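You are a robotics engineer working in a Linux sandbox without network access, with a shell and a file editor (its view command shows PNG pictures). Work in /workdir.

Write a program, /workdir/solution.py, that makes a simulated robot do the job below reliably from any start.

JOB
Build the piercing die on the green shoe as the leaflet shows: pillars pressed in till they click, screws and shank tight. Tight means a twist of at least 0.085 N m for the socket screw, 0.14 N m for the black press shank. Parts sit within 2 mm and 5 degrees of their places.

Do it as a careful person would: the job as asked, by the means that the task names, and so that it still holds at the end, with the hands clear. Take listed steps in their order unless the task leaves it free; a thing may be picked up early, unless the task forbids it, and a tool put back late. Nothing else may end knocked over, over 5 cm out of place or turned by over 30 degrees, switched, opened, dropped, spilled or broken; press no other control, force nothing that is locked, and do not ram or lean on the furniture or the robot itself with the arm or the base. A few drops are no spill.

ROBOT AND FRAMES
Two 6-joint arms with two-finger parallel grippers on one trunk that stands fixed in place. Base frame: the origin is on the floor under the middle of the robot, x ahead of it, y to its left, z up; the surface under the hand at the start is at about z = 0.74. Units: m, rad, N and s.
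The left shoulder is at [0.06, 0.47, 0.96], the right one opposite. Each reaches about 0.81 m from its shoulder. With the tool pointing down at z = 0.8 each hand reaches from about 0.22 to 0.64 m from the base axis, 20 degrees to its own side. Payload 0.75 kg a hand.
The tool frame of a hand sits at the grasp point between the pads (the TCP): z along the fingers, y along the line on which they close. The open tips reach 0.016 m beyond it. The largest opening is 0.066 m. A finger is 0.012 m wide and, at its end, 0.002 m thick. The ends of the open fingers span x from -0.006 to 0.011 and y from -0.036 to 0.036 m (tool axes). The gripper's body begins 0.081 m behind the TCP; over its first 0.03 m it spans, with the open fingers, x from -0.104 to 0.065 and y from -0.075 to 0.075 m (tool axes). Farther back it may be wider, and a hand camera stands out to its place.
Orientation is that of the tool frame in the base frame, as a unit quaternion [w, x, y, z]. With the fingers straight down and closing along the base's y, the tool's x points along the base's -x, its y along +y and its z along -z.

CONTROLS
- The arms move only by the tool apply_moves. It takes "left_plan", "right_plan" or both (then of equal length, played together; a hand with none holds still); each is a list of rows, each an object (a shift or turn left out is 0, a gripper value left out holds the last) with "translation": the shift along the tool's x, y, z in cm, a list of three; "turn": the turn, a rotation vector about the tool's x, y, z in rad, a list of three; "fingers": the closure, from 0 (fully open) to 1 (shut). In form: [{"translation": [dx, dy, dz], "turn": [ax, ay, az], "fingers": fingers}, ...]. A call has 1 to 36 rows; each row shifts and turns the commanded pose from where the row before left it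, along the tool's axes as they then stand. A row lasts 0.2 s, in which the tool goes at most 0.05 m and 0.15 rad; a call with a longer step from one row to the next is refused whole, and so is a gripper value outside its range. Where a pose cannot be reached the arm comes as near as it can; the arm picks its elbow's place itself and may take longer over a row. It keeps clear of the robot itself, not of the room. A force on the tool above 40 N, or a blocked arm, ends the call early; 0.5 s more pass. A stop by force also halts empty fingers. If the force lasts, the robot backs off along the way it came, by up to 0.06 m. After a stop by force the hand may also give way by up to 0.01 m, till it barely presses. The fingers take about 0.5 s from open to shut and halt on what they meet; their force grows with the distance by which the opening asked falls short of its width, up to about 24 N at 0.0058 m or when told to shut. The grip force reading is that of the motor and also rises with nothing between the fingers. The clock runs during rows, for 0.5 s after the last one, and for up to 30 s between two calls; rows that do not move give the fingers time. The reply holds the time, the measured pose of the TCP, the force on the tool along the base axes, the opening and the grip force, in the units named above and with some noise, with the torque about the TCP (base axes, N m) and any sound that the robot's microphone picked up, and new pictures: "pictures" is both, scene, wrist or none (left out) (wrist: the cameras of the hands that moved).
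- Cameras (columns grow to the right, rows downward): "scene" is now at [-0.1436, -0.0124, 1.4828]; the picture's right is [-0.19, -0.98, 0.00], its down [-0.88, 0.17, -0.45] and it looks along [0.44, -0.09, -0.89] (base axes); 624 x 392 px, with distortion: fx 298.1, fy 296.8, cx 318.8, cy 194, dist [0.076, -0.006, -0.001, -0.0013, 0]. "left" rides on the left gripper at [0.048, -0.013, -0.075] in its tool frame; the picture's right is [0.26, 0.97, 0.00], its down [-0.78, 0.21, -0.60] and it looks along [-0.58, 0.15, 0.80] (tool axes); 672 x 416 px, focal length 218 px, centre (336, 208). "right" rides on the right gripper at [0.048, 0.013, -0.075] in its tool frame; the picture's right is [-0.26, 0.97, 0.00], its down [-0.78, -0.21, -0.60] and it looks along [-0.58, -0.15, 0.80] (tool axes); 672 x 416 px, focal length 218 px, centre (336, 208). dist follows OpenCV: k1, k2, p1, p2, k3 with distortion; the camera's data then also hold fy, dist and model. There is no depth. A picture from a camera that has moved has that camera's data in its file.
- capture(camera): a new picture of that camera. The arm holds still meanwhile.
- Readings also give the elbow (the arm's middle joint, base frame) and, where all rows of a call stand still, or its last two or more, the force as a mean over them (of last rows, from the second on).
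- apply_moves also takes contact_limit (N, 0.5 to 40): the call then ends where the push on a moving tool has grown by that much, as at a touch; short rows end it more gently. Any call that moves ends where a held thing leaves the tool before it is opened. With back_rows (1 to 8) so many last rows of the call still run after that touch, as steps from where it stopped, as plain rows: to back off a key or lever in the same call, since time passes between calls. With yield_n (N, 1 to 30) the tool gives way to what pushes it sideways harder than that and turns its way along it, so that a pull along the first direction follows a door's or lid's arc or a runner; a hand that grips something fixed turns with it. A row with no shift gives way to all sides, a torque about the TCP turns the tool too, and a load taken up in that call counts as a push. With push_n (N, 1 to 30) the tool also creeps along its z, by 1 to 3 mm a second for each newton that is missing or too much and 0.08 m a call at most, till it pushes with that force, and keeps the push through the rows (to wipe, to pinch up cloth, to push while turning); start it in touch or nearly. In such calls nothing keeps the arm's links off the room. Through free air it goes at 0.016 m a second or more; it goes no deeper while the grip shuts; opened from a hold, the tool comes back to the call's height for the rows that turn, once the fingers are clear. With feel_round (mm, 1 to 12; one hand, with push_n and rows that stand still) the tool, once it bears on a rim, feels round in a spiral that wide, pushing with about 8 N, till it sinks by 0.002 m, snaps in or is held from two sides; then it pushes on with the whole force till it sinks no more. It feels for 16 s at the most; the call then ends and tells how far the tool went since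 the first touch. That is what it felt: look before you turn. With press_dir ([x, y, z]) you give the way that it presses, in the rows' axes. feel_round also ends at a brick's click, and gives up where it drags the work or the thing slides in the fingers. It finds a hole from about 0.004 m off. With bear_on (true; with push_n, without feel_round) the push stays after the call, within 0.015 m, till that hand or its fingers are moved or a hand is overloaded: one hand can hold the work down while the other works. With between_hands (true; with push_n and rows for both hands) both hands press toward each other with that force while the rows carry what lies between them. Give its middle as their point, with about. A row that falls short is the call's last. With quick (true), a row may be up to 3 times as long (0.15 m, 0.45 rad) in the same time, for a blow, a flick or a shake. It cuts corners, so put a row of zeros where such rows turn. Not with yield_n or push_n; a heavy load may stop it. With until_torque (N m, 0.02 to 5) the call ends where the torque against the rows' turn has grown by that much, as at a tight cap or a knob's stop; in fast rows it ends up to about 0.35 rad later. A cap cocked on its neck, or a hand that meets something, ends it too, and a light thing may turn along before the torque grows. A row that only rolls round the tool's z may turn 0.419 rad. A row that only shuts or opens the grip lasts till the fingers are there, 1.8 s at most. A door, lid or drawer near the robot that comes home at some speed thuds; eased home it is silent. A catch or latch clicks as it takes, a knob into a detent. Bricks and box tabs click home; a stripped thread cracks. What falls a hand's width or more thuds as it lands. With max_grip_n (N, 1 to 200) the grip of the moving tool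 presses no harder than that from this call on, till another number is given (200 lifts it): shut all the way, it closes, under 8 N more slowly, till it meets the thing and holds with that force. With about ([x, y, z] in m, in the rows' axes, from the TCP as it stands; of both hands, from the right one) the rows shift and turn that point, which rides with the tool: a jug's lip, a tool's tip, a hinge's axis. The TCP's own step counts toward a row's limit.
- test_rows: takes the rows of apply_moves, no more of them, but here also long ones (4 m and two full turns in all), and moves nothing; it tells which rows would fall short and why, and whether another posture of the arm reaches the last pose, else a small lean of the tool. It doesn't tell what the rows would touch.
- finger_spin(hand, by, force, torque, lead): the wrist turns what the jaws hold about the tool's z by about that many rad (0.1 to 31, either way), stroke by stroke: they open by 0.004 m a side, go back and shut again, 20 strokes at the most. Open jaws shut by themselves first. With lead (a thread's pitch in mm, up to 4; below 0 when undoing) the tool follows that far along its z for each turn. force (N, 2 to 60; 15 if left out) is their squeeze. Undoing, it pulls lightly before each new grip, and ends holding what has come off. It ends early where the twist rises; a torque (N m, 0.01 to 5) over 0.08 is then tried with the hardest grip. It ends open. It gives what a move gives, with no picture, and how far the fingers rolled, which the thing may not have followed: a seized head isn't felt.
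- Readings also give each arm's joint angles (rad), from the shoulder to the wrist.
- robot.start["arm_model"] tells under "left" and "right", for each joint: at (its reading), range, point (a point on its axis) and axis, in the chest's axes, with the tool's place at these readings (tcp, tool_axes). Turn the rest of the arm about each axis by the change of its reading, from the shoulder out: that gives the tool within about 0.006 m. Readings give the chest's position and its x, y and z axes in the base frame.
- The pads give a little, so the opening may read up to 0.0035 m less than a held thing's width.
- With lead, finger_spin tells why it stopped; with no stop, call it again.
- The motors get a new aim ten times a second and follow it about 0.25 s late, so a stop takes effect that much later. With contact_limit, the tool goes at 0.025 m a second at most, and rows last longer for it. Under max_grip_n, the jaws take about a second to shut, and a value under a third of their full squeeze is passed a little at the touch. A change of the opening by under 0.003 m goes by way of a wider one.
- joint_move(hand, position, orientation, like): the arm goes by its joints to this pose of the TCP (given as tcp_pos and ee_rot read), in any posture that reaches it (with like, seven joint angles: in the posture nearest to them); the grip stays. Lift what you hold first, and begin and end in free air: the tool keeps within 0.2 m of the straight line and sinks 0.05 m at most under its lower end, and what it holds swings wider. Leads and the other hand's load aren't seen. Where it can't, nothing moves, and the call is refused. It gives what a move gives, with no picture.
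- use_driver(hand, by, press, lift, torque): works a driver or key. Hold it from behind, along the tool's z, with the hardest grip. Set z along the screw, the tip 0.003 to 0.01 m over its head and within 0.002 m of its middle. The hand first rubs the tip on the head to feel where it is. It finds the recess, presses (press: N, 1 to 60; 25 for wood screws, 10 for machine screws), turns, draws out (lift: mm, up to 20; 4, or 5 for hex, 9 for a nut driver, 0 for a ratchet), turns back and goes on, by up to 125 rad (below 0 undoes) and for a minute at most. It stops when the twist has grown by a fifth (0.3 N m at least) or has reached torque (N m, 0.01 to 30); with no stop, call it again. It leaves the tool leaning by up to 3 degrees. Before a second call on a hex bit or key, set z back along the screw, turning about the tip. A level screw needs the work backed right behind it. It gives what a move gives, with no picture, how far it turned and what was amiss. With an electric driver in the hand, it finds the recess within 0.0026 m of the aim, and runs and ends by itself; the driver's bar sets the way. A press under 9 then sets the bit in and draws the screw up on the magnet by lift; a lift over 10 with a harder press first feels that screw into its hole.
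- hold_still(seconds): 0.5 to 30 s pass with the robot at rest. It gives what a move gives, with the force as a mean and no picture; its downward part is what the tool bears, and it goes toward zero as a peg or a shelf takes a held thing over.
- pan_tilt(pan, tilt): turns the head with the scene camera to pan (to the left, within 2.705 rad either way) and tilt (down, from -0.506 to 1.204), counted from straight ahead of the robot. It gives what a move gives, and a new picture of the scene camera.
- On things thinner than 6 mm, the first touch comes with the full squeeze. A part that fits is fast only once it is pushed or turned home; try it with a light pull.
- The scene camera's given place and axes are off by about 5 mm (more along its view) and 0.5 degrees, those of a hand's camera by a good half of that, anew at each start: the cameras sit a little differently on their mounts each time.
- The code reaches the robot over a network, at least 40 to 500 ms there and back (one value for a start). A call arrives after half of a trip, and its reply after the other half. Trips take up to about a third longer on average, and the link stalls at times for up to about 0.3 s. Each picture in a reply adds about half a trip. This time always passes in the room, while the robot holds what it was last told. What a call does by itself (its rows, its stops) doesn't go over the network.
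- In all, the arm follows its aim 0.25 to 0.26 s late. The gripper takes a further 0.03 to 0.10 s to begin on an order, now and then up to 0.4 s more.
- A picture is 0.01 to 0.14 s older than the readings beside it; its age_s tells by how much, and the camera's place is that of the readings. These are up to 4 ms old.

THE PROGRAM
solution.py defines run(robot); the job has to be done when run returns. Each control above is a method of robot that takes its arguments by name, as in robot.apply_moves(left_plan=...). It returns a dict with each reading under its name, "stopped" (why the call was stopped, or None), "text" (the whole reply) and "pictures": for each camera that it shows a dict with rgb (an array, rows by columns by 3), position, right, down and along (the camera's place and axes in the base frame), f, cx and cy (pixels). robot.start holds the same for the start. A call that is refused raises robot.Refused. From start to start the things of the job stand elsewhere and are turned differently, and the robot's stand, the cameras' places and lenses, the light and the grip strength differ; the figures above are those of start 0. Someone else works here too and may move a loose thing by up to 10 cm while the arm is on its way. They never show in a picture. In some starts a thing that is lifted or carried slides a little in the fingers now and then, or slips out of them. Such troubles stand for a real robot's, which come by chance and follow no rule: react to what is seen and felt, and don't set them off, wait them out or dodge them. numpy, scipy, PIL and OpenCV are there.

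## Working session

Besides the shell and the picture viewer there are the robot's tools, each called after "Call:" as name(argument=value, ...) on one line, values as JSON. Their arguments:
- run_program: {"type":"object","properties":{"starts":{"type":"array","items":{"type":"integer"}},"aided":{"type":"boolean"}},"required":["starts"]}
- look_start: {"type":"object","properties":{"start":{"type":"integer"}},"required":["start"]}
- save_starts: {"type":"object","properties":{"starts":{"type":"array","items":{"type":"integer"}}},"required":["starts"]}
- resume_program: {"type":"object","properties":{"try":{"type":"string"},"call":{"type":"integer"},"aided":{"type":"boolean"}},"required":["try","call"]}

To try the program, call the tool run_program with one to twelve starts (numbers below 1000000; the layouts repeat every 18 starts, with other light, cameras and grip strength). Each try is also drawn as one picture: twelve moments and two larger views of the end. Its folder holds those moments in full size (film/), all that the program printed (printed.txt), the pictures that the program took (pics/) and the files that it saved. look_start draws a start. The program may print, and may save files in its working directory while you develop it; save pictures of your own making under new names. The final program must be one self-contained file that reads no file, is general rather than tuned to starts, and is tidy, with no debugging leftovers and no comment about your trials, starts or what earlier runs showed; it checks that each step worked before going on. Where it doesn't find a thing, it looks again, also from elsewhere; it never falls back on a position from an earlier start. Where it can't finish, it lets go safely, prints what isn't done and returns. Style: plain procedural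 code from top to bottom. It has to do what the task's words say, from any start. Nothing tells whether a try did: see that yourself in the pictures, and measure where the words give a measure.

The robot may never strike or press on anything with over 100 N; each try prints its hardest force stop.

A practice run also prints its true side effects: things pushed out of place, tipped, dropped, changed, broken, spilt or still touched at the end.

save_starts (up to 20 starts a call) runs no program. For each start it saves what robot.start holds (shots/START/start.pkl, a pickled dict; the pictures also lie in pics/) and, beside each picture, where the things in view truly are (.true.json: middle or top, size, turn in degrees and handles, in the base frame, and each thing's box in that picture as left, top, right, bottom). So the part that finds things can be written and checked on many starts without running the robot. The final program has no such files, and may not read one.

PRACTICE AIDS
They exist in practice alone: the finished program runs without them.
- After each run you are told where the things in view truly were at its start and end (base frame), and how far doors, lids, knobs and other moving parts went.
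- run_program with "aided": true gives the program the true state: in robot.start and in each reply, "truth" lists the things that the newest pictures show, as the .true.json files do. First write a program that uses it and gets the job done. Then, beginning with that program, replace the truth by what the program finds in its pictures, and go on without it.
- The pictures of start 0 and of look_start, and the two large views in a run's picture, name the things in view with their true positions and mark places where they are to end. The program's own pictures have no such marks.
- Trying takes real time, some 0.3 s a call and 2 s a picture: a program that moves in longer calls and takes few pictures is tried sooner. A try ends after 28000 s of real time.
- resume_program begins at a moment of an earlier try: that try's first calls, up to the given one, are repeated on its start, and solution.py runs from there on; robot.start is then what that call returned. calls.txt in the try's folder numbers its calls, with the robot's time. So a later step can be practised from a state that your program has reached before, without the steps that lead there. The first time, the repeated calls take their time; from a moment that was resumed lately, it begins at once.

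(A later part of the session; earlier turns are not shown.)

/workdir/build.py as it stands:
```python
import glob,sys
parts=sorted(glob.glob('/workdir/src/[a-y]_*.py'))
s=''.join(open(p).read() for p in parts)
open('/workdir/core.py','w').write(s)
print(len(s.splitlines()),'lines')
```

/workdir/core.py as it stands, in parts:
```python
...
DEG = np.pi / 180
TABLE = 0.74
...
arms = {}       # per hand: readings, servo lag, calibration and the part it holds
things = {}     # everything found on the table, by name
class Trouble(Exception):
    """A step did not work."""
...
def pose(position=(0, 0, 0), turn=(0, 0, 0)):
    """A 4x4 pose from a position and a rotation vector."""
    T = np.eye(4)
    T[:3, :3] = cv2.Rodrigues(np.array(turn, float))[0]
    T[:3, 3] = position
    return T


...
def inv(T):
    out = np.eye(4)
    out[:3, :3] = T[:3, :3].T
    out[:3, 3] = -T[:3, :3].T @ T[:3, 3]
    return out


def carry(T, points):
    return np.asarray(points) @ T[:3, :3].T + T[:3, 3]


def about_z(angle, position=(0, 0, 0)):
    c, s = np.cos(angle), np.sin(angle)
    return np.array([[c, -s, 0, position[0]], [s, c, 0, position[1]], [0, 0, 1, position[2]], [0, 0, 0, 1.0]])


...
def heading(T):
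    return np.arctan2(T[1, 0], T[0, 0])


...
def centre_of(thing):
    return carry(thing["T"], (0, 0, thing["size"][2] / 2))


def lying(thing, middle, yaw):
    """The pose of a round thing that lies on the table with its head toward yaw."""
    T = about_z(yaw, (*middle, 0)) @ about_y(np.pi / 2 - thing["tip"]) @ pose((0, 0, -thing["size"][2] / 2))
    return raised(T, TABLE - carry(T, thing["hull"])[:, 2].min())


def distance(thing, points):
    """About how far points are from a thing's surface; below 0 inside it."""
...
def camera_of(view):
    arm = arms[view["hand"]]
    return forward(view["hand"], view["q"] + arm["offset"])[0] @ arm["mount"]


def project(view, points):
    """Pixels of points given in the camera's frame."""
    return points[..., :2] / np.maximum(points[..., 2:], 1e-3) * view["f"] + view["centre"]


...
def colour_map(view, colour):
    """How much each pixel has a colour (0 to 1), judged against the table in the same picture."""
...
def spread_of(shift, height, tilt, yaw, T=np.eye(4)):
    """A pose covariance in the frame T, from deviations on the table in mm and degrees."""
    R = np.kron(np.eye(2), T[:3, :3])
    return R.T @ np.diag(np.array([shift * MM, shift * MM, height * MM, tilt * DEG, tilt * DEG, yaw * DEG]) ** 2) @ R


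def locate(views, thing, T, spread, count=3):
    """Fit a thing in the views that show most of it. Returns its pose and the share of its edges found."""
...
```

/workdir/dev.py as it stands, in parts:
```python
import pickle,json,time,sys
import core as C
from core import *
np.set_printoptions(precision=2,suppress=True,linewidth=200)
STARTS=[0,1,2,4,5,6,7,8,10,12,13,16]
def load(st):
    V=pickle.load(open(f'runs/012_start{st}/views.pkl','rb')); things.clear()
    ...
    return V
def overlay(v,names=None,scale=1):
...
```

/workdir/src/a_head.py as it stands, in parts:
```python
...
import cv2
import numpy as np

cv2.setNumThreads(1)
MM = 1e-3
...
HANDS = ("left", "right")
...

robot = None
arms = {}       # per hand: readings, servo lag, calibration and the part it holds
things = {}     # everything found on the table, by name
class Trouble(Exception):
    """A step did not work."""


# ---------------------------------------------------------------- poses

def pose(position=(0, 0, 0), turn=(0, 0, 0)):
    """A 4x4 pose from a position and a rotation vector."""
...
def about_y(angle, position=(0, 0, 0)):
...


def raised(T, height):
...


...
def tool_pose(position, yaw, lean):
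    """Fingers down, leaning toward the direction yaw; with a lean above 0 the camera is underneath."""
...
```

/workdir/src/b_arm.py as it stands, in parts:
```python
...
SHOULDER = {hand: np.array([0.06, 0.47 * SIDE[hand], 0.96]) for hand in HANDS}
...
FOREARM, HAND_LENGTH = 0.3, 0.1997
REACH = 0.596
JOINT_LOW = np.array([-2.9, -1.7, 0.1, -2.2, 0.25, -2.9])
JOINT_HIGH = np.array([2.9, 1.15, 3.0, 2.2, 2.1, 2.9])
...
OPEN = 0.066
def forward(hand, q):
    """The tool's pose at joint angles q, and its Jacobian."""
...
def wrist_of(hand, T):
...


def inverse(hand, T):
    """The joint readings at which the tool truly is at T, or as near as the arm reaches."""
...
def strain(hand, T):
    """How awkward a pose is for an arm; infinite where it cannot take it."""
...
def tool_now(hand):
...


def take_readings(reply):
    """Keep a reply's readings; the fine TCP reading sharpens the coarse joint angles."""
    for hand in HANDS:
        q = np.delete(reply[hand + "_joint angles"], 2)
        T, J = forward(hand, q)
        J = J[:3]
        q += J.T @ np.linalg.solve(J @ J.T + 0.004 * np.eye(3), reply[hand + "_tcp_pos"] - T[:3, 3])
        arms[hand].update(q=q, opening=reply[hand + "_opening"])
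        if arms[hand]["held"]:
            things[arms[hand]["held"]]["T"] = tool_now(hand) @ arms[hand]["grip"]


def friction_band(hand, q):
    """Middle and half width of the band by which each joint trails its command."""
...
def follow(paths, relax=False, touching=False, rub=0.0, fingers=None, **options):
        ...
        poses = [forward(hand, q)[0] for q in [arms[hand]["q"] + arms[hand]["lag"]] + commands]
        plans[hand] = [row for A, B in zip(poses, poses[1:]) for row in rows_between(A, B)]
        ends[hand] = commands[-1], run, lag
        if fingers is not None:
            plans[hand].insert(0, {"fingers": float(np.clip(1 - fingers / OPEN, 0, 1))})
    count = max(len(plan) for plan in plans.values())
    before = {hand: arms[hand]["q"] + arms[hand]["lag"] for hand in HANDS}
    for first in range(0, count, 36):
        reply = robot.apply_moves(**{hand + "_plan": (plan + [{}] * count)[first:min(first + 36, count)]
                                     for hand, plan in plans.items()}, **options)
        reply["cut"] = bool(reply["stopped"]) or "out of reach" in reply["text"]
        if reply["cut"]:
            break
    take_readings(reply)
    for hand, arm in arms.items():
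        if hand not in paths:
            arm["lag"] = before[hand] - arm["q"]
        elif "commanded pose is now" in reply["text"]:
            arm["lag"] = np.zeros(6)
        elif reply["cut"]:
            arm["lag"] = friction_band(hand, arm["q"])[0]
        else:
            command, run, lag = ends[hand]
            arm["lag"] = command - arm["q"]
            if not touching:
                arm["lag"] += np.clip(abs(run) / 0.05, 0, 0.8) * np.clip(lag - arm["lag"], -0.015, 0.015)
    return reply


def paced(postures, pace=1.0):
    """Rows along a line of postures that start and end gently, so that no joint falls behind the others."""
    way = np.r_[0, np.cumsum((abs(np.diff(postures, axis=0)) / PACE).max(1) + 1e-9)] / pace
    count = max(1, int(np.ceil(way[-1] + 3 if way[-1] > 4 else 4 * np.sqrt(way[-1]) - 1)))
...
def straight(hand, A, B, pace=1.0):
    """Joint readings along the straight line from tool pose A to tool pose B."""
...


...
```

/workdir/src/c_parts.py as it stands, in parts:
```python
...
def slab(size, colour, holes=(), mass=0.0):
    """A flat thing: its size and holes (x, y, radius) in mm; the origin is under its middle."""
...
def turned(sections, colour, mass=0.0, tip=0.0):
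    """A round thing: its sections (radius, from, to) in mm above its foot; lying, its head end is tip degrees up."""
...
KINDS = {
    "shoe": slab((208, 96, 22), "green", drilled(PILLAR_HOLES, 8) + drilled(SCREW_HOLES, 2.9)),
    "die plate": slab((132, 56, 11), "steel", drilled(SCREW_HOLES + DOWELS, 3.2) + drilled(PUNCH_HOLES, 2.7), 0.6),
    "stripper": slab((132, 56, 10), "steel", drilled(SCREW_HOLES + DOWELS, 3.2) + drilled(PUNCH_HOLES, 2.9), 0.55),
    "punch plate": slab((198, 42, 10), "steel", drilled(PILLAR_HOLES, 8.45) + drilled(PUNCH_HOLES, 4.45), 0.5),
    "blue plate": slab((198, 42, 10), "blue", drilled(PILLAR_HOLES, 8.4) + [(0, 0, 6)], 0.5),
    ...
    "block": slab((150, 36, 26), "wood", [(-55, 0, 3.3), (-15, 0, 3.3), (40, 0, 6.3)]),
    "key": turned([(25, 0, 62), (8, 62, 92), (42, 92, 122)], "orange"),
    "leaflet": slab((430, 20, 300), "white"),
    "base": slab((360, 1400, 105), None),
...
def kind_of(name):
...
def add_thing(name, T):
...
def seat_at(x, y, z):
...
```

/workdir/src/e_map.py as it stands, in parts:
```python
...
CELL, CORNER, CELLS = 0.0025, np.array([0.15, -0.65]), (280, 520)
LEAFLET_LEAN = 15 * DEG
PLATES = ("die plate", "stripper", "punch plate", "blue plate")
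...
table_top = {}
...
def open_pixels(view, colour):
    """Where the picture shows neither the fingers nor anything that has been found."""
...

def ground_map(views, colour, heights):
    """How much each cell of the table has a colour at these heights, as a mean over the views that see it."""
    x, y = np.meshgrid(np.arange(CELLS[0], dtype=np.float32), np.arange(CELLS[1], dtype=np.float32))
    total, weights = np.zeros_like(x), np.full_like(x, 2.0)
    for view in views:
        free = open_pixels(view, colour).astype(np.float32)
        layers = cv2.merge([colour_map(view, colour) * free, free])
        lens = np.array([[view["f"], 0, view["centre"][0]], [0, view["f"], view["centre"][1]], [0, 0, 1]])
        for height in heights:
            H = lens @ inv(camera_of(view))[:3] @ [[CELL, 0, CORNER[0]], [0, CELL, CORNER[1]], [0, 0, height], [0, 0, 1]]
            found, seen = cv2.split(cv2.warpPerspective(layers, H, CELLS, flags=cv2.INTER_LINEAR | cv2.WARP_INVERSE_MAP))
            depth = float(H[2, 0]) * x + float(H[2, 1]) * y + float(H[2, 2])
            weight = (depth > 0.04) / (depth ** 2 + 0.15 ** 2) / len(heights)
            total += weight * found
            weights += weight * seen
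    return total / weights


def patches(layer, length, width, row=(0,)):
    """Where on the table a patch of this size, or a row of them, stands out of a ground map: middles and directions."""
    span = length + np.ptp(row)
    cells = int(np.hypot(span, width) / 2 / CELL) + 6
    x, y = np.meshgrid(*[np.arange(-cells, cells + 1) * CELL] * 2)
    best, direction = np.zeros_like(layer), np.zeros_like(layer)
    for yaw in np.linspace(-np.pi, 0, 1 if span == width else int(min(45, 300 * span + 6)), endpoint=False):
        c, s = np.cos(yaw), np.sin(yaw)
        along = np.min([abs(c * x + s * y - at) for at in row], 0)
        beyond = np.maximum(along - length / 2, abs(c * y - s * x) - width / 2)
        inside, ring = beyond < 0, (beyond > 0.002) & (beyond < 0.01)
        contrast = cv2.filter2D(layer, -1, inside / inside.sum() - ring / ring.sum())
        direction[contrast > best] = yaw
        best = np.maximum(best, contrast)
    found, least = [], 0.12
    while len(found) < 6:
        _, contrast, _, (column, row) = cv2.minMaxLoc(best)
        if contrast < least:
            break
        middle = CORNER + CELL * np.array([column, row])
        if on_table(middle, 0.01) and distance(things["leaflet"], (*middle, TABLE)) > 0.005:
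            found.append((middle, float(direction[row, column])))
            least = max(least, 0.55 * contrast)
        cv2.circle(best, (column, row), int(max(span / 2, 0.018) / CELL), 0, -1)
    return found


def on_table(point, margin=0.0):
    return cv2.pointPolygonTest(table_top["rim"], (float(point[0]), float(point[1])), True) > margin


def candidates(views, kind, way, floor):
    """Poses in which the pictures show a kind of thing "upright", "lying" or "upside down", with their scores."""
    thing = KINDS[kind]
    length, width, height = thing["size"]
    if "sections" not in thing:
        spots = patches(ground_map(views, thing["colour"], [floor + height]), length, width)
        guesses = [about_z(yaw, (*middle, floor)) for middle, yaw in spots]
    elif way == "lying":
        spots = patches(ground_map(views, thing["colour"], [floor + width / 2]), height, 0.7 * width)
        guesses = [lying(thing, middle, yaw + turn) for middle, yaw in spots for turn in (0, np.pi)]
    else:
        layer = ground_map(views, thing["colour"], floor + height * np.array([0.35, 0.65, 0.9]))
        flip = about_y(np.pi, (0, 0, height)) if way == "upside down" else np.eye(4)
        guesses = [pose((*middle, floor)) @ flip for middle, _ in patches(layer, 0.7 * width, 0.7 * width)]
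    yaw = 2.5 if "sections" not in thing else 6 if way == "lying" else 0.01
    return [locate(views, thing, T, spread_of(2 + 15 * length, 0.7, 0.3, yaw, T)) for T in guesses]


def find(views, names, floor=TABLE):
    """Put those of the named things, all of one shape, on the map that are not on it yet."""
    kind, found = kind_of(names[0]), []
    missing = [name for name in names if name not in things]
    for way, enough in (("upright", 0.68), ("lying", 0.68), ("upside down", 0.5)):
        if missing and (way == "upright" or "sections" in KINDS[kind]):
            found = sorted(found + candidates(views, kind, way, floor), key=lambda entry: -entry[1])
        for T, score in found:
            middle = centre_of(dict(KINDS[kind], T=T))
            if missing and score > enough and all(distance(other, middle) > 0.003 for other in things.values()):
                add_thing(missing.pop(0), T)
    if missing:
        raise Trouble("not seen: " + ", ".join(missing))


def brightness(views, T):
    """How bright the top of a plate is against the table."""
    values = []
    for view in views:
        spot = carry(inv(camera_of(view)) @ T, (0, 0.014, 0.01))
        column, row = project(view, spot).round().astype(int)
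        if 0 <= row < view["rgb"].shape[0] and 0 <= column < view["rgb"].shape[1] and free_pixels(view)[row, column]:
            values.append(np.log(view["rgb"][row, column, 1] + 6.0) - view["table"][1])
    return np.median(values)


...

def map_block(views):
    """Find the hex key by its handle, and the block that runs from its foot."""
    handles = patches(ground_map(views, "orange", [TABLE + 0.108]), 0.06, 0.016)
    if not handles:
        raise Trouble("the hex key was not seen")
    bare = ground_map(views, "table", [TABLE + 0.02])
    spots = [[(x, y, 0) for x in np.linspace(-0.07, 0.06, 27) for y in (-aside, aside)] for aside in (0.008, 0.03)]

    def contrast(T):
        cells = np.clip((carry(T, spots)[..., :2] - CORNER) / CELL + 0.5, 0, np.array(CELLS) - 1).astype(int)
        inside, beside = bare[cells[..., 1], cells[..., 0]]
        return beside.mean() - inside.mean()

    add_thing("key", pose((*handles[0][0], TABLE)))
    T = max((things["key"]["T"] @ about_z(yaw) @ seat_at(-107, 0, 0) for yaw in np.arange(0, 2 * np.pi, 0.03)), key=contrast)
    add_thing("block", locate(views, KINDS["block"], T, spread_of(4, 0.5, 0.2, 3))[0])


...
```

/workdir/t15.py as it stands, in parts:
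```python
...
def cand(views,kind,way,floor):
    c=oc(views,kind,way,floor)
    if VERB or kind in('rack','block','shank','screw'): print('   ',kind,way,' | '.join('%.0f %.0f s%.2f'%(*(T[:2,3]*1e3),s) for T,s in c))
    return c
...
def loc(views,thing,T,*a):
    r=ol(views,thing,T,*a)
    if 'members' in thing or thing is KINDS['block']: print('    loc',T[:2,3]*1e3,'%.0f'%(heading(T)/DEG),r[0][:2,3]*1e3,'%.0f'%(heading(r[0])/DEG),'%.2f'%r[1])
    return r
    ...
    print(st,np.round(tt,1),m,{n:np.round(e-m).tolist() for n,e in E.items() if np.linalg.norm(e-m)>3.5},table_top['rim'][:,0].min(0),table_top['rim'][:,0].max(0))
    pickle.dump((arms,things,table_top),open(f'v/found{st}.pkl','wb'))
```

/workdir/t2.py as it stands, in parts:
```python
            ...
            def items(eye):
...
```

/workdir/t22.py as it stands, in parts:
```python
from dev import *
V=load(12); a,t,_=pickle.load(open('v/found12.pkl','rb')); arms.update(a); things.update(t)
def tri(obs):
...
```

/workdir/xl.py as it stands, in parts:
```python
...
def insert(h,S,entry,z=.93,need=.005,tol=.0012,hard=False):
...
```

```bash
cd /workdir; python - <<'EOF'
s=open('src/e_map.py').read()
s=s.replace('LEAFLET_LEAN = 15 * DEG','LEAFLET_LEAN = 25 * DEG')
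i=s.index('def ground_map'); j=s.index('def patches')
s=s[:i]+'''def sifted(views, colour):
    """The views with two more layers: where they show this colour, and where they show anything not yet found."""
    masks = [open_pixels(view, colour) * np.uint8(255) for view in views]
    return [dict(view, layers=cv2.merge([(colour_map(view, colour) * mask).astype(np.uint8), mask]))
            for view, mask in zip(views, masks)]


def ground_map(views, heights):
    """How much each cell of the table has the sifted colour at these heights, as a mean over the views that see it."""
    x, y = np.meshgrid(np.arange(CELLS[0], dtype=np.float32), np.arange(CELLS[1], dtype=np.float32))
    total, weights = np.zeros_like(x), np.full_like(x, 500.0)
    for view in views:
        lens = np.array([[view["f"], 0, view["centre"][0]], [0, view["f"], view["centre"][1]], [0, 0, 1]])
        for height in heights:
            H = lens @ inv(camera_of(view))[:3] @ [[CELL, 0, CORNER[0]], [0, CELL, CORNER[1]], [0, 0, height], [0, 0, 1]]
            found, seen = cv2.split(cv2.warpPerspective(view["layers"], H, CELLS, flags=cv2.INTER_LINEAR | cv2.WARP_INVERSE_MAP))
            depth = float(H[2, 0]) * x + float(H[2, 1]) * y + float(H[2, 2])
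            weight = (depth > 0.04) / (depth ** 2 + 0.15 ** 2) / len(heights)
            total += weight * found
            weights += weight * seen
    return total / weights


def colour_share(views, thing, T):
    """How much of a round thing's body has the sifted colour, if it stands at T."""
    middle = thing["size"] * [0, 0, 0.5]
    body, sums = (thing["hull"] - middle) * [0.6, 0.6, 0.94] + middle, np.array([0, 2000.0])
    for view in views:
        seen = carry(inv(camera_of(view)) @ T, body)
        if seen[:, 2].min() > 0.04:
            sums += cv2.remap(view["layers"], project(view, seen)[None].astype(np.float32), None, cv2.INTER_LINEAR)[0].sum(0)
    return sums[0] / sums[1]


'''+s[j:]
s=s.replace('ground_map(views, thing["colour"], ','ground_map(views, ')
for c in ('white','table','steel','orange'): s=s.replace(f'ground_map(views, "{c}", ',f'ground_map(sifted(views, "{c}"), ')
s=s.replace('''    kind, found = kind_of(names[0]), []
''','''    kind, found = kind_of(names[0]), []
    views = sifted(views, KINDS[kind]["colour"])
''')
i=s.index('    rows = patches(ground_map(sifted(views, "steel")'); j=s.index('def map_block')
s=s[:i]+'''    heads = ground_map(sifted(views, "steel"), [TABLE + 0.063])
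    for middle, yaw in patches(heads, 0.011, 0.011, (-0.054, -0.018, 0.018, 0.054)):
        guesses = [about_z(yaw + turn, (*middle, TABLE)) @ seat_at(-54, 0, 0) for turn in (0, np.pi)]
        T, score = max((locate(views, rack, T, spread_of(3, 0.5, 0.2, 2)) for T in guesses), key=lambda entry: entry[1])
        if score > 0.54:
            for name, seat in seats.items():
                add_thing(name, about_z(heading(T), (*T[:2, 3], TABLE)) @ seat)
            return
    raise Trouble("the rack was not seen")


'''+s[j:]
s=s.replace('''    add_thing("key", pose((*handles[0][0], TABLE)))
    T = max((things["key"]["T"] @ about_z(yaw) @ seat_at(-107, 0, 0) for yaw in np.arange(0, 2 * np.pi, 0.03)), key=contrast)
    add_thing("block", locate(views, KINDS["block"], T, spread_of(4, 0.5, 0.2, 3))[0])
''','''    middle, yaw = handles[0]
    T = max((about_z(way, (*middle, TABLE)) @ seat_at(-107, 0, 0) for way in np.arange(0, 2 * np.pi, 0.03)), key=contrast)
    add_thing("block", locate(views, KINDS["block"], T, spread_of(4, 0.5, 0.2, 3))[0])
    add_thing("post", things["block"]["T"] @ seat_at(107, 0, 0))
    add_thing("key", things["post"]["T"] @ seat_at(0, 0, 60))
    add_thing("handle", about_z(yaw, carry(things["post"]["T"], (0, 0, 0.094))))
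''').replace('[TABLE + 0.108]), 0.06, 0.016)','[TABLE + 0.114]), 0.06, 0.02)')
open('src/e_map.py','w').write(s)
s=open('src/c_parts.py').read()
s=s.replace('''    "key": turned([(25, 0, 62), (8, 62, 92), (42, 92, 122)], "orange"),
''','''    "post": slab((33, 33, 60), "wood"),
    "key": turned([(3, 0, 22), (7, 22, 34)], "dark"),
    "handle": slab((62, 25, 26), "orange"),
''')
open('src/c_parts.py','w').write(s)
t=open('t15.py').read()
t=t.replace("'%.0f %.0f s%.2f'%(*(T[:2,3]*1e3),s) for T,s in c)","'%.0f %.0f s%.2f c%.2f'%(*(T[:2,3]*1e3),s,colour_share(views,KINDS[kind],T)) for T,s in c)").replace("'shank','screw')","'shank','screw','spring')").replace("if 'members' in thing or thing is KINDS['block']: print","if VERB and ('members' in thing or thing is KINDS['block']): print")
t=t.replace("    pickle.dump(","    print('   handle vs block %.0f'%((heading(things['handle']['T'])-heading(things['block']['T']))/DEG))\n    pickle.dump(")
open('t15.py','w').write(t)
EOF
python build.py; (python t15.py 0 1 2 4 5 6 > v/o1.txt 2>&1 &  python t15.py 7 8 10 12 13 16 > v/o2.txt 2>&1; wait); cat v/o1.txt v/o2.txt | cut -c1-200
```

```text
971 lines
    spring upright 313 -69 s0.90 c0.78 | 258 67 s0.91 c0.76
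    shank upright 548 -77 s0.77 c0.85
    screw upright 513 125 s0.80 c0.67 | 485 -153 s0.80 c0.57 | 308 277 s0.25 c0.20
0 [ 4.5  5.8 26.5 29.1 31.2 35.2] [-3.45 -0.76] {} [ 0.19 -0.63] [0.71 0.58]
   handle vs block 3
    spring upright 315 110 s0.84 c0.71 | 610 39 s0.89 c0.78
    shank upright 293 -159 s0.91 c0.32 | 715 142 s0.48 c0.32 | 701 205 s0.46 c0.15 | 720 242 s0.46 c0.23 | 702 -75 s0.00 c0.26 | 325 -70 s0.24 c0.14
    screw upright 466 152 s0.83 c0.47 | 325 -69 s0.85 c0.48
1 [ 5.6  6.7 26.8 30.6 32.4 37.6] [-3.81  0.15] {} [ 0.24 -0.63] [0.75 0.58]
   handle vs block 8
    spring upright 382 23 s0.84 c0.75 | 343 131 s0.88 c0.64
    shank upright 610 -307 s0.65 c0.44
    shank lying 778 74 s0.00 c0.72 | 762 26 s0.00 c0.71 | 595 -297 s0.28 c0.08 | 630 -333 s0.30 c0.05 | 755 -28 s0.00 c0.38 | 755 -77 s0.00 c0.43 | 763 52 s0.00 c0.58 | 762 3 s0.00 c0.50 | 430 338 s0.
    shank upside down 610 -310 s0.36 c0.58
    screw upright 425 75 s0.68 c0.55 | 283 -130 s0.60 c0.44 | 340 295 s0.36 c0.20 | 332 312 s0.23 c0.25
    screw lying 416 330 s0.43 c0.34 | 383 324 s0.45 c0.29 | 325 316 s0.43 c0.30 | 349 293 s0.41 c0.31 | 337 313 s0.45 c0.34 | 305 307 s0.50 c0.30 | 765 -38 s0.00 c0.48 | 765 -72 s0.00 c0.45 | 370 296 
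    screw upside down 425 76 s0.57 c0.40 | 282 -131 s0.46 c0.27 | 339 295 s0.42 c0.33 | 332 312 s0.35 c0.28
2 [ 4.6  5.4 24.8 28.  30.1 47.5] [3.13 0.39] {} [ 0.24 -0.57] [0.8  0.63]
   handle vs block -0
    spring upright 394 -241 s0.93 c0.82 | 381 -75 s0.87 c0.82
    shank upright 520 -428 s0.85 c0.62 | 512 -416 s0.32 c0.26
    screw upright 323 -250 s0.77 c0.65 | 510 -319 s0.78 c0.54
4 [ 6.7  8.5 40.2 44.7 47.  52.1] [1.9  4.29] {'punch 1': [-2.0, 37.0], 'punch 3': [-1.0, -35.0], 'shank': [4.0, -1.0]} [ 0.24 -0.65] [0.78 0.49]
   handle vs block 7
    spring upright 317 -248 s0.89 c0.79 | 403 -113 s0.87 c0.87 | 317 -248 s0.77 c0.79
    shank upright 700 -333 s0.70 c0.74
    screw upright 686 -164 s0.78 c0.59 | 556 -399 s0.73 c0.42
5 [ 6.7  7.8 35.2 38.6 40.6 44.9] [ 3.27 -7.13] {'punch plate': [-4.0, 2.0], 'die plate': [3.0, 4.0], 'pillar 1': [5.0, 1.0], 'pillar 2': [4.0, 0.0], 'spring 1': [-3.0, 4.0], 'shank': [-4.0, -2.0], 's
   handle vs block 1
    spring upright 324 54 s0.85 c0.79 | 438 104 s0.86 c0.84
    shank upright 214 -278 s0.80 c0.35 | 470 -198 s0.31 c0.17
    screw upright 480 118 s0.78 c0.58 | 474 -200 s0.73 c0.56
6 [ 4.5  5.9 33.4 37.3 40.  45.9] [-8.62  3.41] {'block': [-9.0, -567.0], 'screw 1': [10.0, 316.0], 'screw 2': [3.0, -1.0]} [ 0.18 -0.65] [0.72 0.53]
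   handle vs block 5
    spring upright 287 93 s0.92 c0.67 | 219 255 s0.84 c0.62
    shank upright 488 -22 s0.74 c0.77
    screw upright 461 -76 s0.69 c0.57 | 522 -335 s0.84 c0.35 | 255 -145 s0.38 c0.22 | 298 -300 s0.37 c0.22
7 [ 3.9  5.  24.8 27.4 29.5 34.2] [3.66 2.64] {'screw 1': [4.0, -0.0]} [ 0.17 -0.57] [0.7  0.63]
   handle vs block 10
    spring upright 389 21 s0.86 c0.83 | 647 204 s0.70 c0.79 | 656 202 s0.45 c0.56
    shank upright 559 -129 s0.76 c0.87 | 520 -128 s0.29 c0.42
    screw upright 339 -164 s0.59 c0.58 | 634 65 s0.72 c0.41
    screw lying 821 34 s0.00 c0.54 | 789 21 s0.00 c0.62 | 796 -31 s0.00 c0.68 | 789 -64 s0.00 c0.63 | 786 -429 s0.20 c0.09 | 819 -436 s0.15 c0.10 | 332 -155 s0.27 c0.06 | 360 -182 s0.37 c0.15 | 657 79
    screw upside down 339 -164 s0.51 c0.44 | 633 65 s0.55 c0.43
8 [ 5.1  6.4 28.3 31.6 33.6 42.5] [ 2.21 -1.26] {} [ 0.28 -0.52] [0.82 0.65]
   handle vs block 6
    spring upright 411 -99 s0.91 c0.91 | 397 -47 s0.94 c0.91
    shank upright 347 -319 s0.92 c0.72
    screw upright 477 51 s0.81 c0.76 | 437 38 s0.81 c0.75
10 [ 4.2  5.1 26.6 30.  31.9 37.5] [ 0.72 -2.75] {} [ 0.29 -0.62] [0.85 0.58]
   handle vs block 0
    spring upright 324 8 s0.90 c0.86 | 440 309 s0.92 c0.89
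    shank upright 584 -154 s0.40 c0.55 | 602 -152 s0.42 c0.66 | 208 2 s0.29 c0.21 | 483 -235 s0.32 c0.21 | 232 285 s0.40 c0.21 | 462 -160 s0.28 c0.20
    shank lying 629 -150 s0.71 c0.84 | 572 -163 s0.69 c0.82
    screw upright 483 -237 s0.84 c0.66 | 465 -161 s0.80 c0.66 | 278 303 s0.34 c0.13 | 298 -167 s0.49 c0.18
12 [ 6.8  8.6 37.7 42.3 45.4 55.8] [1.34 1.24] {'shank': [9.0, 1.0]} [ 0.19 -0.62] [0.72 0.58]
   handle vs block 2
    spring upright 567 105 s0.88 c0.92 | 329 57 s0.78 c0.76 | 566 105 s0.76 c0.91
    shank upright 552 29 s0.75 c0.85
    screw upright 581 -145 s0.69 c0.52 | 328 -144 s0.49 c0.39 | 258 322 s0.34 c0.37 | 660 -229 s0.75 c0.36 | 274 328 s0.30 c0.27 | 302 -305 s0.37 c0.16
13 [ 5.5  6.8 32.2 36.3 38.6 44.9] [-1.58 -2.36] {} [ 0.19 -0.62] [0.74 0.58]
   handle vs block 0
    spring upright 428 11 s0.93 c0.90 | 652 -20 s0.89 c0.86 | 639 -26 s0.36 c0.48
    shank upright 322 -193 s0.90 c0.73
    screw upright 343 -135 s0.75 c0.66 | 379 -12 s0.77 c0.68
16 [ 5.1  6.4 37.9 41.7 44.  49.4] [-0.87 -2.1 ] {} [ 0.28 -0.62] [0.82 0.57]
   handle vs block 4
```

```bash
cd /workdir; python - <<'EOF'
s=open('src/e_map.py').read()
i=s.index('def colour_share'); j=s.index('def patches')
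s=s[:i]+'''def cover(views, thing, T):
    """By how many pixels a round thing at T covers more of the sifted colour than of anything else."""
    total = 0
    for view in views:
        corners, shape = carry(inv(camera_of(view)) @ T, thing["hull"]), np.zeros(view["rgb"].shape[:2], np.uint8)
        if corners[:, 2].min() > 0.04:
            for section in project(view, corners).reshape(-1, 16, 2):
                cv2.fillConvexPoly(shape, cv2.convexHull((section * 8).astype(np.int32)), 1, shift=3)
            total += view["layers"][shape > 0].sum(0) @ [1, -0.5] / 255
    return total


'''+s[j:]
open('src/e_map.py','w').write(s)
EOF
python build.py; cat > t23.py <<'EOF'
from dev import *
V=load(12); a,t,tt=pickle.load(open('v/found12.pkl','rb')); arms.update(a); things.update(t); table_top.update(tt); del things['shank']
for v in V: colour_map(v,'dark')
S=sifted(V,'dark'); K=KINDS['shank']
for count in (3,6,9):
  for mid,yaw in patches(ground_map(S,[.7525]),.05,.0175)[:1]:
    for turn in (0,np.pi):
        T=lying(K,mid,yaw+turn); T,s=locate(S,K,T,spread_of(2.4,.7,.3,6,T),count); print(count,T[:3,3]*1e3,T[:3,2],s,cover(S,K,T),[round(cover([v],K,T)) for v in S])
EOF
python t23.py
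```

```text
972 lines
3 [ 628.81 -149.28  752.27] [-0.97 -0.23  0.  ] 0.737990679795732 3440.4333333333334 [0, 41, 151, 0, 175, 40, 0, 24, 338, 0, 0, 106, 62, 0, 0, 311, 249, 1134, 0, 108, 6, 623, 72, 0]
3 [ 571.91 -163.19  751.85] [ 0.97  0.24 -0.  ] 0.7123605061303451 3526.560784313726 [0, 51, 143, 0, 174, 48, 0, 22, 343, 0, 0, 117, 64, 0, 0, 312, 252, 1163, 0, 113, 6, 643, 75, 0]
6 [ 629.01 -148.91  752.18] [-0.97 -0.24  0.  ] 0.6930551448616528 3424.278431372549 [0, 40, 147, 0, 180, 36, 0, 25, 335, 0, 0, 104, 63, 0, 0, 312, 249, 1131, 0, 109, 6, 616, 70, 0]
6 [ 572.2  -162.88  751.41] [ 0.97  0.23 -0.  ] 0.7273846965173493 3519.870588235294 [0, 43, 138, 0, 174, 49, 0, 23, 352, 0, 0, 117, 65, 0, 0, 312, 251, 1165, 0, 113, 6, 637, 75, 0]
9 [ 629.02 -149.13  752.44] [-0.97 -0.24  0.  ] 0.7153350837296072 3423.472549019608 [0, 40, 149, 0, 177, 39, 0, 24, 337, 0, 0, 104, 63, 0, 0, 311, 247, 1125, 0, 108, 5, 622, 70, 0]
9 [ 572.06 -163.06  751.93] [ 0.97  0.23 -0.  ] 0.7516475938162068 3534.056862745098 [0, 50, 151, 0, 177, 48, 0, 22, 353, 0, 0, 115, 63, 0, 0, 312, 252, 1153, 0, 112, 6, 645, 74, 0]
```

```bash
cd /workdir; python - <<'EOF'
s=open('src/e_map.py').read()
i=s.index('def candidates'); j=s.index('def brightness')
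s=s[:i]+'''def candidates(views, kind, way, floor):
    """Poses in which the pictures show a kind of thing "upright", "lying" or "upside down", with their scores."""
    thing = KINDS[kind]
    length, width, height = thing["size"]

    def located(T, yaw, count=3):
        return locate(views, thing, T, spread_of(2 + 15 * length, 0.7, 0.3, yaw, T), count)

    if "sections" not in thing:
        return [located(about_z(yaw, (*middle, floor)), 2.5)
                for middle, yaw in patches(ground_map(views, [floor + height]), length, width)]
    if way == "lying":
        return [max((located(raised(lying(thing, middle, yaw + turn), floor - TABLE), 6, 6) for turn in (0, np.pi)),
                    key=lambda entry: cover(views, thing, entry[0]))
                for middle, yaw in patches(ground_map(views, [floor + width / 2]), height, 0.7 * width)]
    layer = ground_map(views, floor + height * np.array([0.35, 0.65, 0.9]))
    flip = about_y(np.pi, (0, 0, height)) if way == "upside down" else np.eye(4)
    return [located(pose((*middle, floor)) @ flip, 0.01) for middle, _ in patches(layer, 0.7 * width, 0.7 * width)]


def find(views, names, floor=TABLE):
    """Put those of the named things, all of one shape, on the map that are not on it yet."""
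    kind, found = kind_of(names[0]), []
    missing = [name for name in names if name not in things]
    views = sifted(views, KINDS[kind]["colour"])
    for way, enough in (("upright", 0.62), ("lying", 0.62), ("upside down", 0.54)):
        if missing and (way == "upright" or "sections" in KINDS[kind]):
            found = sorted(found + candidates(views, kind, way, floor), key=lambda entry: -entry[1])
        for T, score in found:
            middle = centre_of(dict(KINDS[kind], T=T))
            if missing and score > enough and all(distance(other, middle) > 0.003 for other in things.values()):
                add_thing(missing.pop(0), T)
    if missing:
        raise Trouble("not seen: " + ", ".join(missing))


'''+s[j:]
s=s.replace("on_table(middle, 0.01) and distance(things[\"leaflet\"], (*middle, TABLE)) > 0.005:","on_table(middle, 0.01):")
s=s.replace('''def on_table(point, margin=0.0):
    return cv2.pointPolygonTest(table_top["rim"], (float(point[0]), float(point[1])), True) > margin
''','''def on_table(point, margin=0.0):
    """Whether a point lies on the table, and not behind the leaflet."""
    along, behind, _ = carry(inv(things["leaflet"]["T"]), (*point[:2], TABLE))
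    inside = cv2.pointPolygonTest(table_top["rim"], (float(point[0]), float(point[1])), True)
    return inside > margin and (behind < -margin or abs(along) > 0.21)
''')
open('src/e_map.py','w').write(s)

s=open('src/b_arm.py').read()
s=s.replace('REACH = 0.596','REACH = 0.589')
s=s.replace('''    take_readings(reply)
    for hand, arm in arms.items():
        if hand not in paths:''','''    take_readings(reply)
    for hand, arm in arms.items():
        if arm["held"] and ("snap" in reply["text"] or "click" in reply["text"]):
            things[arm["held"]]["clicked"] = True
        if hand not in paths:''')
s=s.replace('''np.clip(lag - arm["lag"], -0.015, 0.015)
    return reply
''','''np.clip(lag - arm["lag"], -0.015, 0.015)
    for arm in arms.values():
        if arm["held"] and arm["opening"] < 0.003:
            name, arm["held"] = arm["held"], None
            raise Missing(name + " slipped out of the fingers")
    return reply
''')
s+='''

def reset_command(hand, T):
    """Go to T by the joints. Afterwards the arm's command is known exactly."""
    q = inverse(hand, T)
    q += friction_band(hand, q)[0]
    command = forward(hand, q)[0]
    x, y, z, w = Rotation.from_matrix(command[:3, :3]).as_quat()
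    take_readings(link["robot"].joint_move(hand=hand, position=command[:3, 3].tolist(), orientation=[w, x, y, z],
                                           like=np.insert(q, 2, 0).tolist()))
    arms[hand]["lag"] = q - arms[hand]["q"]


'''
s=s.replace('reply = robot.apply_moves(**{hand + "_plan": (plan + [{}] * count)[first:min(first + 36, count)]\n                                     for hand, plan in plans.items()}, **options)','rows = {hand + "_plan": (plan + [{}] * count)[first:min(first + 36, count)] for hand, plan in plans.items()}\n        reply = link["robot"].apply_moves(**rows, **options)')
open('src/b_arm.py','w').write(s)

s=open('src/a_head.py').read()
s=s.replace('import numpy as np\n','import numpy as np\nfrom scipy.spatial.transform import Rotation\n')
s=s.replace('robot = None\n','link = {}       # the robot\n')
s=s.replace('''    """A step did not work."""
''','''    """A step did not work."""


class Missing(Trouble):
    """A part is not where the map has it."""
''')
open('src/a_head.py','w').write(s)
for f in ('c_parts','d_see'):
    s=open(f'src/{f}.py').read(); open(f'src/{f}.py','w').write(s.rstrip('\n')+'\n\n\n')
EOF
mv src/f_hands.py src/g_hands.py
cat > src/f_plan.py <<'EOF'
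# ---------------------------------------------------------------- planning

BLOCKED = 100
# Height of the grip above the part's foot, its depth between the pads and the part's width there, in mm.
GRIPS = {"die plate": (6.7, 5, 56), "stripper": (6.7, 5, 56), "punch plate": (6.7, 5, 42), "blue plate": (6.7, 5, 42),
         "screw": (31, 5, 10), "pillar": (60, 12, 16), "spring": (36, 8, 26), "punch": (51.5, 5.5, 13), "shank": (38, 10, 25)}


def box_points(low, high, step):
    axes = [np.linspace(a, b, (b - a) // step + 2) for a, b in zip(low, high)]
    grid = np.stack(np.meshgrid(*axes), -1).reshape(-1, 3)
    return grid[((grid == low) | (grid == high)).any(1)] * MM


BODY = np.vstack([box_points((-17, -75, -104), (17, 75, -81), 10), box_points((32, -30, -102), (70, 30, -66), 10),
                  box_points((-106, -36, -150), (-50, 36, -98), 14), box_points((-35, -35, -235), (35, 35, -100), 24)])
WEDGE = np.array([(x, y, 16 - back) for back in range(0, 89, 6) for y in (0, min(2 + 0.42 * back, 26))
                  for x in np.linspace(max(-5 - 0.33 * back, -27), min(8 + 0.27 * back, 27), 5)]) * MM
SLEEVE = np.array([(0, 0, -40), (30, 0, -20), (-30, 0, -20), (0, 30, -20), (0, -30, -20)]) * MM


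def hand_points(hand, T, opening):
    """Points on the hand and the forearm, and the room that each of them should be given."""
    finger = WEDGE + [0, opening / 2, 0]
    points = np.vstack([BODY, finger, finger * [1, -1, 1]])
    forearm = SHOULDER[hand] + np.linspace(0.65, 1, 9)[:, None, None] * wrist_of(hand, T) + SLEEVE
    room = np.clip(0.002 + 0.2 * (0.016 - points[:, 2]), 0, 0.016)
    return np.vstack([carry(T, points), *forearm]), np.r_[room, np.full(45, 0.016)]


def crowding(points, room, ignore=()):
    """A cost for how little of their room the table and the things on it leave these points."""
    shares = [((points[:, 2] - TABLE) / room).min()]
    low, high = points.min(0) - room.max(), points.max(0) + room.max()
    for name, thing in things.items():
        corners = carry(thing["T"], thing["hull"])
        if name not in ignore and (corners.min(0) < high).all() and (corners.max(0) > low).all():
            near = points[:, 2] - room < corners[:, 2].max()
            shares.append((distance(thing, points[near]) / room[near]).min(initial=1))
    shares = np.clip(shares, -1, 1)
    return (8 * (1 - shares) ** 2 + BLOCKED * (shares < 0.25)).sum()


def grasp_pose(point, yaw, lean, depth):
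    """The tool's pose with a point in the middle of the pads, at a depth behind their tips."""
    return tool_pose(point, yaw, lean) @ pose((-0.0015, 0, depth - 0.016))


def grasps(name):
    """The tool's poses in a part's frame for holding it, each with a cost."""
    height, depth, width = np.array(GRIPS[kind_of(name)]) * MM
    if "sections" not in things[name]:
        return [(grasp_pose((0, 0, height + 0.1 * MM * abs(lean)), 0, lean * DEG, depth), (lean / 20) ** 2)
                for lean in range(-15, 31, 5)]
    found = []
    for lean in np.arange(-140, 141, 5) * DEG:
        cost = min((lean / 0.7) ** 2, 3)
        found.append((grasp_pose((0, 0, height), 0, lean, depth), cost))
        if abs(lean) > 0.6:
            over_table = (width / 2 - 0.0013 - 0.0065 * abs(np.cos(lean))) / abs(np.sin(lean))
            if over_table < depth:
                found.append((grasp_pose((0, 0, height), 0, lean, over_table), cost + 4))
    return found


def opening_for(name):
    return min(OPEN, (GRIPS[kind_of(name)][2] + 16) * MM)


def stand_off(name):
    """The tool's step back from a grasp that takes the fingers clear of the part."""
    return pose((0, 0, GRIPS[kind_of(name)][0] * MM - things[name]["size"][2] - 0.04))


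def entry_at(name, T):
    """How far a part at T has to rise to come free of all holes and pins."""
    feet = carry(T, [(x, y, 0) for x, y, _ in things[name].get("holes", [(0, 0, 0)])])
    rises = np.arange(0.0005, 0.1, 0.0005)
    points = feet + rises[:, None, None] * [0, 0, 1]
    inside = [(distance(other, points) < 0).any(1) for key, other in things.items() if key != name and "entry" in other]
    return rises[np.any(inside, 0)].max(initial=0)


def stances(name, T, hands=HANDS):
    """For each hand and grasp, the least cost of taking a part from T or putting it there, and the spin that gives it."""
    spins = np.arange(24) * np.pi / 12 if "sections" in things[name] and abs(T[2, 2]) > 0.9 else (0, np.pi)
    back, rise, opening, found = stand_off(name), entry_at(name, T) + 0.02, opening_for(name), {}
    for number, (grasp, cost) in enumerate(grasps(name)):
        tools = [(spin, T @ about_z(spin) @ grasp) for spin in spins]
        for hand in hands:
            options = [(max(strain(hand, P) for P in (G, G @ back, raised(G, rise))), spin, G)
                       for spin, G in tools if G[2, 2] < -0.3 and strain(hand, G) < 12]
            best = BLOCKED
            for awkward, spin, G in sorted(options, key=lambda option: option[0]):
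                total = awkward
                for P in (G, G @ back, raised(G, rise)):
                    if total < best:
                        total = max(total, awkward + crowding(*hand_points(hand, P, opening), [name]))
                if total < best:
                    best, found[hand, number] = total, (total + cost / 2, spin)
    return found


def transfer(name, here, there):
    """The cheapest way to carry a part between two places, from the stances at both."""
    ways = [dict(cost=here[key][0] + there[key][0], hand=key[0], number=key[1], spins=(here[key][1], there[key][1]))
            for key in here if key in there]
    way = min(ways, key=lambda way: way["cost"], default=dict(cost=np.inf, number=0))
    return dict(way, name=name, grasp=grasps(name)[way["number"]][0])


def spare_spot(name, hand):
    """The freest place on the table within a hand's easy reach, away from the shoe's lane."""
    spots = np.array([(x, y, TABLE + 0.005) for x in np.arange(0.24, 0.6, 0.01) for y in np.arange(-0.6, 0.6, 0.01)])
    gaps = np.min([distance(thing, spots) for key, thing in things.items() if key != name], 0) - things[name]["size"][0] / 2
    reach = np.hypot(*(spots - SHOULDER[hand])[:, :2].T)
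    merit = np.minimum(gaps, 0.07) - 0.3 * np.maximum(abs(reach - 0.38) - 0.08, 0) - 0.02 * abs(reach - 0.38)
    merit -= 0.5 * np.maximum(0.22 - abs(spots[:, 1] - things["shoe"]["T"][1, 3]), 0)
    return next(spots[index, :2] for index in np.argsort(-merit) if on_table(spots[index], 0.05))


def detour(name, here, goal=None):
    """The cheapest way to set a part down on a spare spot, counting the way on from there to its goal."""
    thing, best = things[name], dict(cost=np.inf)
    spots = {hand: spare_spot(name, hand) for hand in {key[0] for key in here}}
    for hand, spot in spots.items():
        if "sections" in thing:
            rests = [(lying(thing, spot, yaw), 5) for yaw in np.arange(12) * np.pi / 6]
            rests[:0] = [] if kind_of(name) == "punch" else [(pose((*spot, TABLE)), 0)]
        else:
            rests = [(about_z(yaw, (*spot, TABLE)), 0) for yaw in np.arange(4) * np.pi / 4]
        for T, cost in rests:
            if cost < best["cost"]:
                there = stances(name, T, [hand])
                way = transfer(name, here, there)
                way["cost"] += cost + (0 if goal is None else transfer(name, there, goal)["cost"])
                best = min(best, dict(way, target=T), key=lambda way: way["cost"])
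    return best


def route(hand, T):
    """Joint readings up from here and across to a pose above T, by the lowest way that is clear; and that pose."""
    start, arm, best = tool_now(hand), arms[hand], (np.inf,)
    share = np.linspace(0, 1, 17)[:, None]
    for extra in (0, 0.02, 0.04, 0.06, 0.08, 0.11, 0.14, 0.18):
        height = max(start[2, 3], T[2, 3]) + extra
        A, B = raised(start, height - start[2, 3]), raised(T, height - T[2, 3])
        for bend in (0, 0.5):
            across = (1 - share) * inverse(hand, A) + share * inverse(hand, B)
            across = np.clip(across + bend * np.sin(np.pi * share) * [0, -0.5, 1, 0, -0.5, 0], JOINT_LOW, JOINT_HIGH)
            cost = 8 * extra + bend
            for q in across:
                if cost < best[0]:
                    tool = forward(hand, q + arm["offset"])[0]
                    points = hand_points(hand, tool, arm["opening"])[0]
                    if arm["held"]:
                        points = np.vstack([points, carry(tool @ arm["grip"], things[arm["held"]]["body"])])
                    cost += crowding(points, np.full(len(points), 0.028), [arm["held"]]) / 2
            if cost < best[0]:
                best = cost, A, across, B
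    _, A, across, B = best
    return straight(hand, start, A) + paced(across), B


EOF
python - <<'EOF'
s=open('/workdir/src/f_plan.py').read()
s=s.replace(''' for key, other in things.items() if key != name and "entry" in other]''',''' for key, other in things.items() if key not in (name, "handle", "leaflet")]''')
s=s.replace('things[arm["held"]]["body"]','body_points(things[arm["held"]])')
s=s.replace('''def crowding(''','''def body_points(thing):
    x, y, z = (thing["size"] / MM * [0.5, 0.5, 1]).round().astype(int)
    return box_points((-x, -y, 0), (x, y, z), 12)


def crowding(''')
open('/workdir/src/f_plan.py','w').write(s)
EOF
```

```text
(no output)
```

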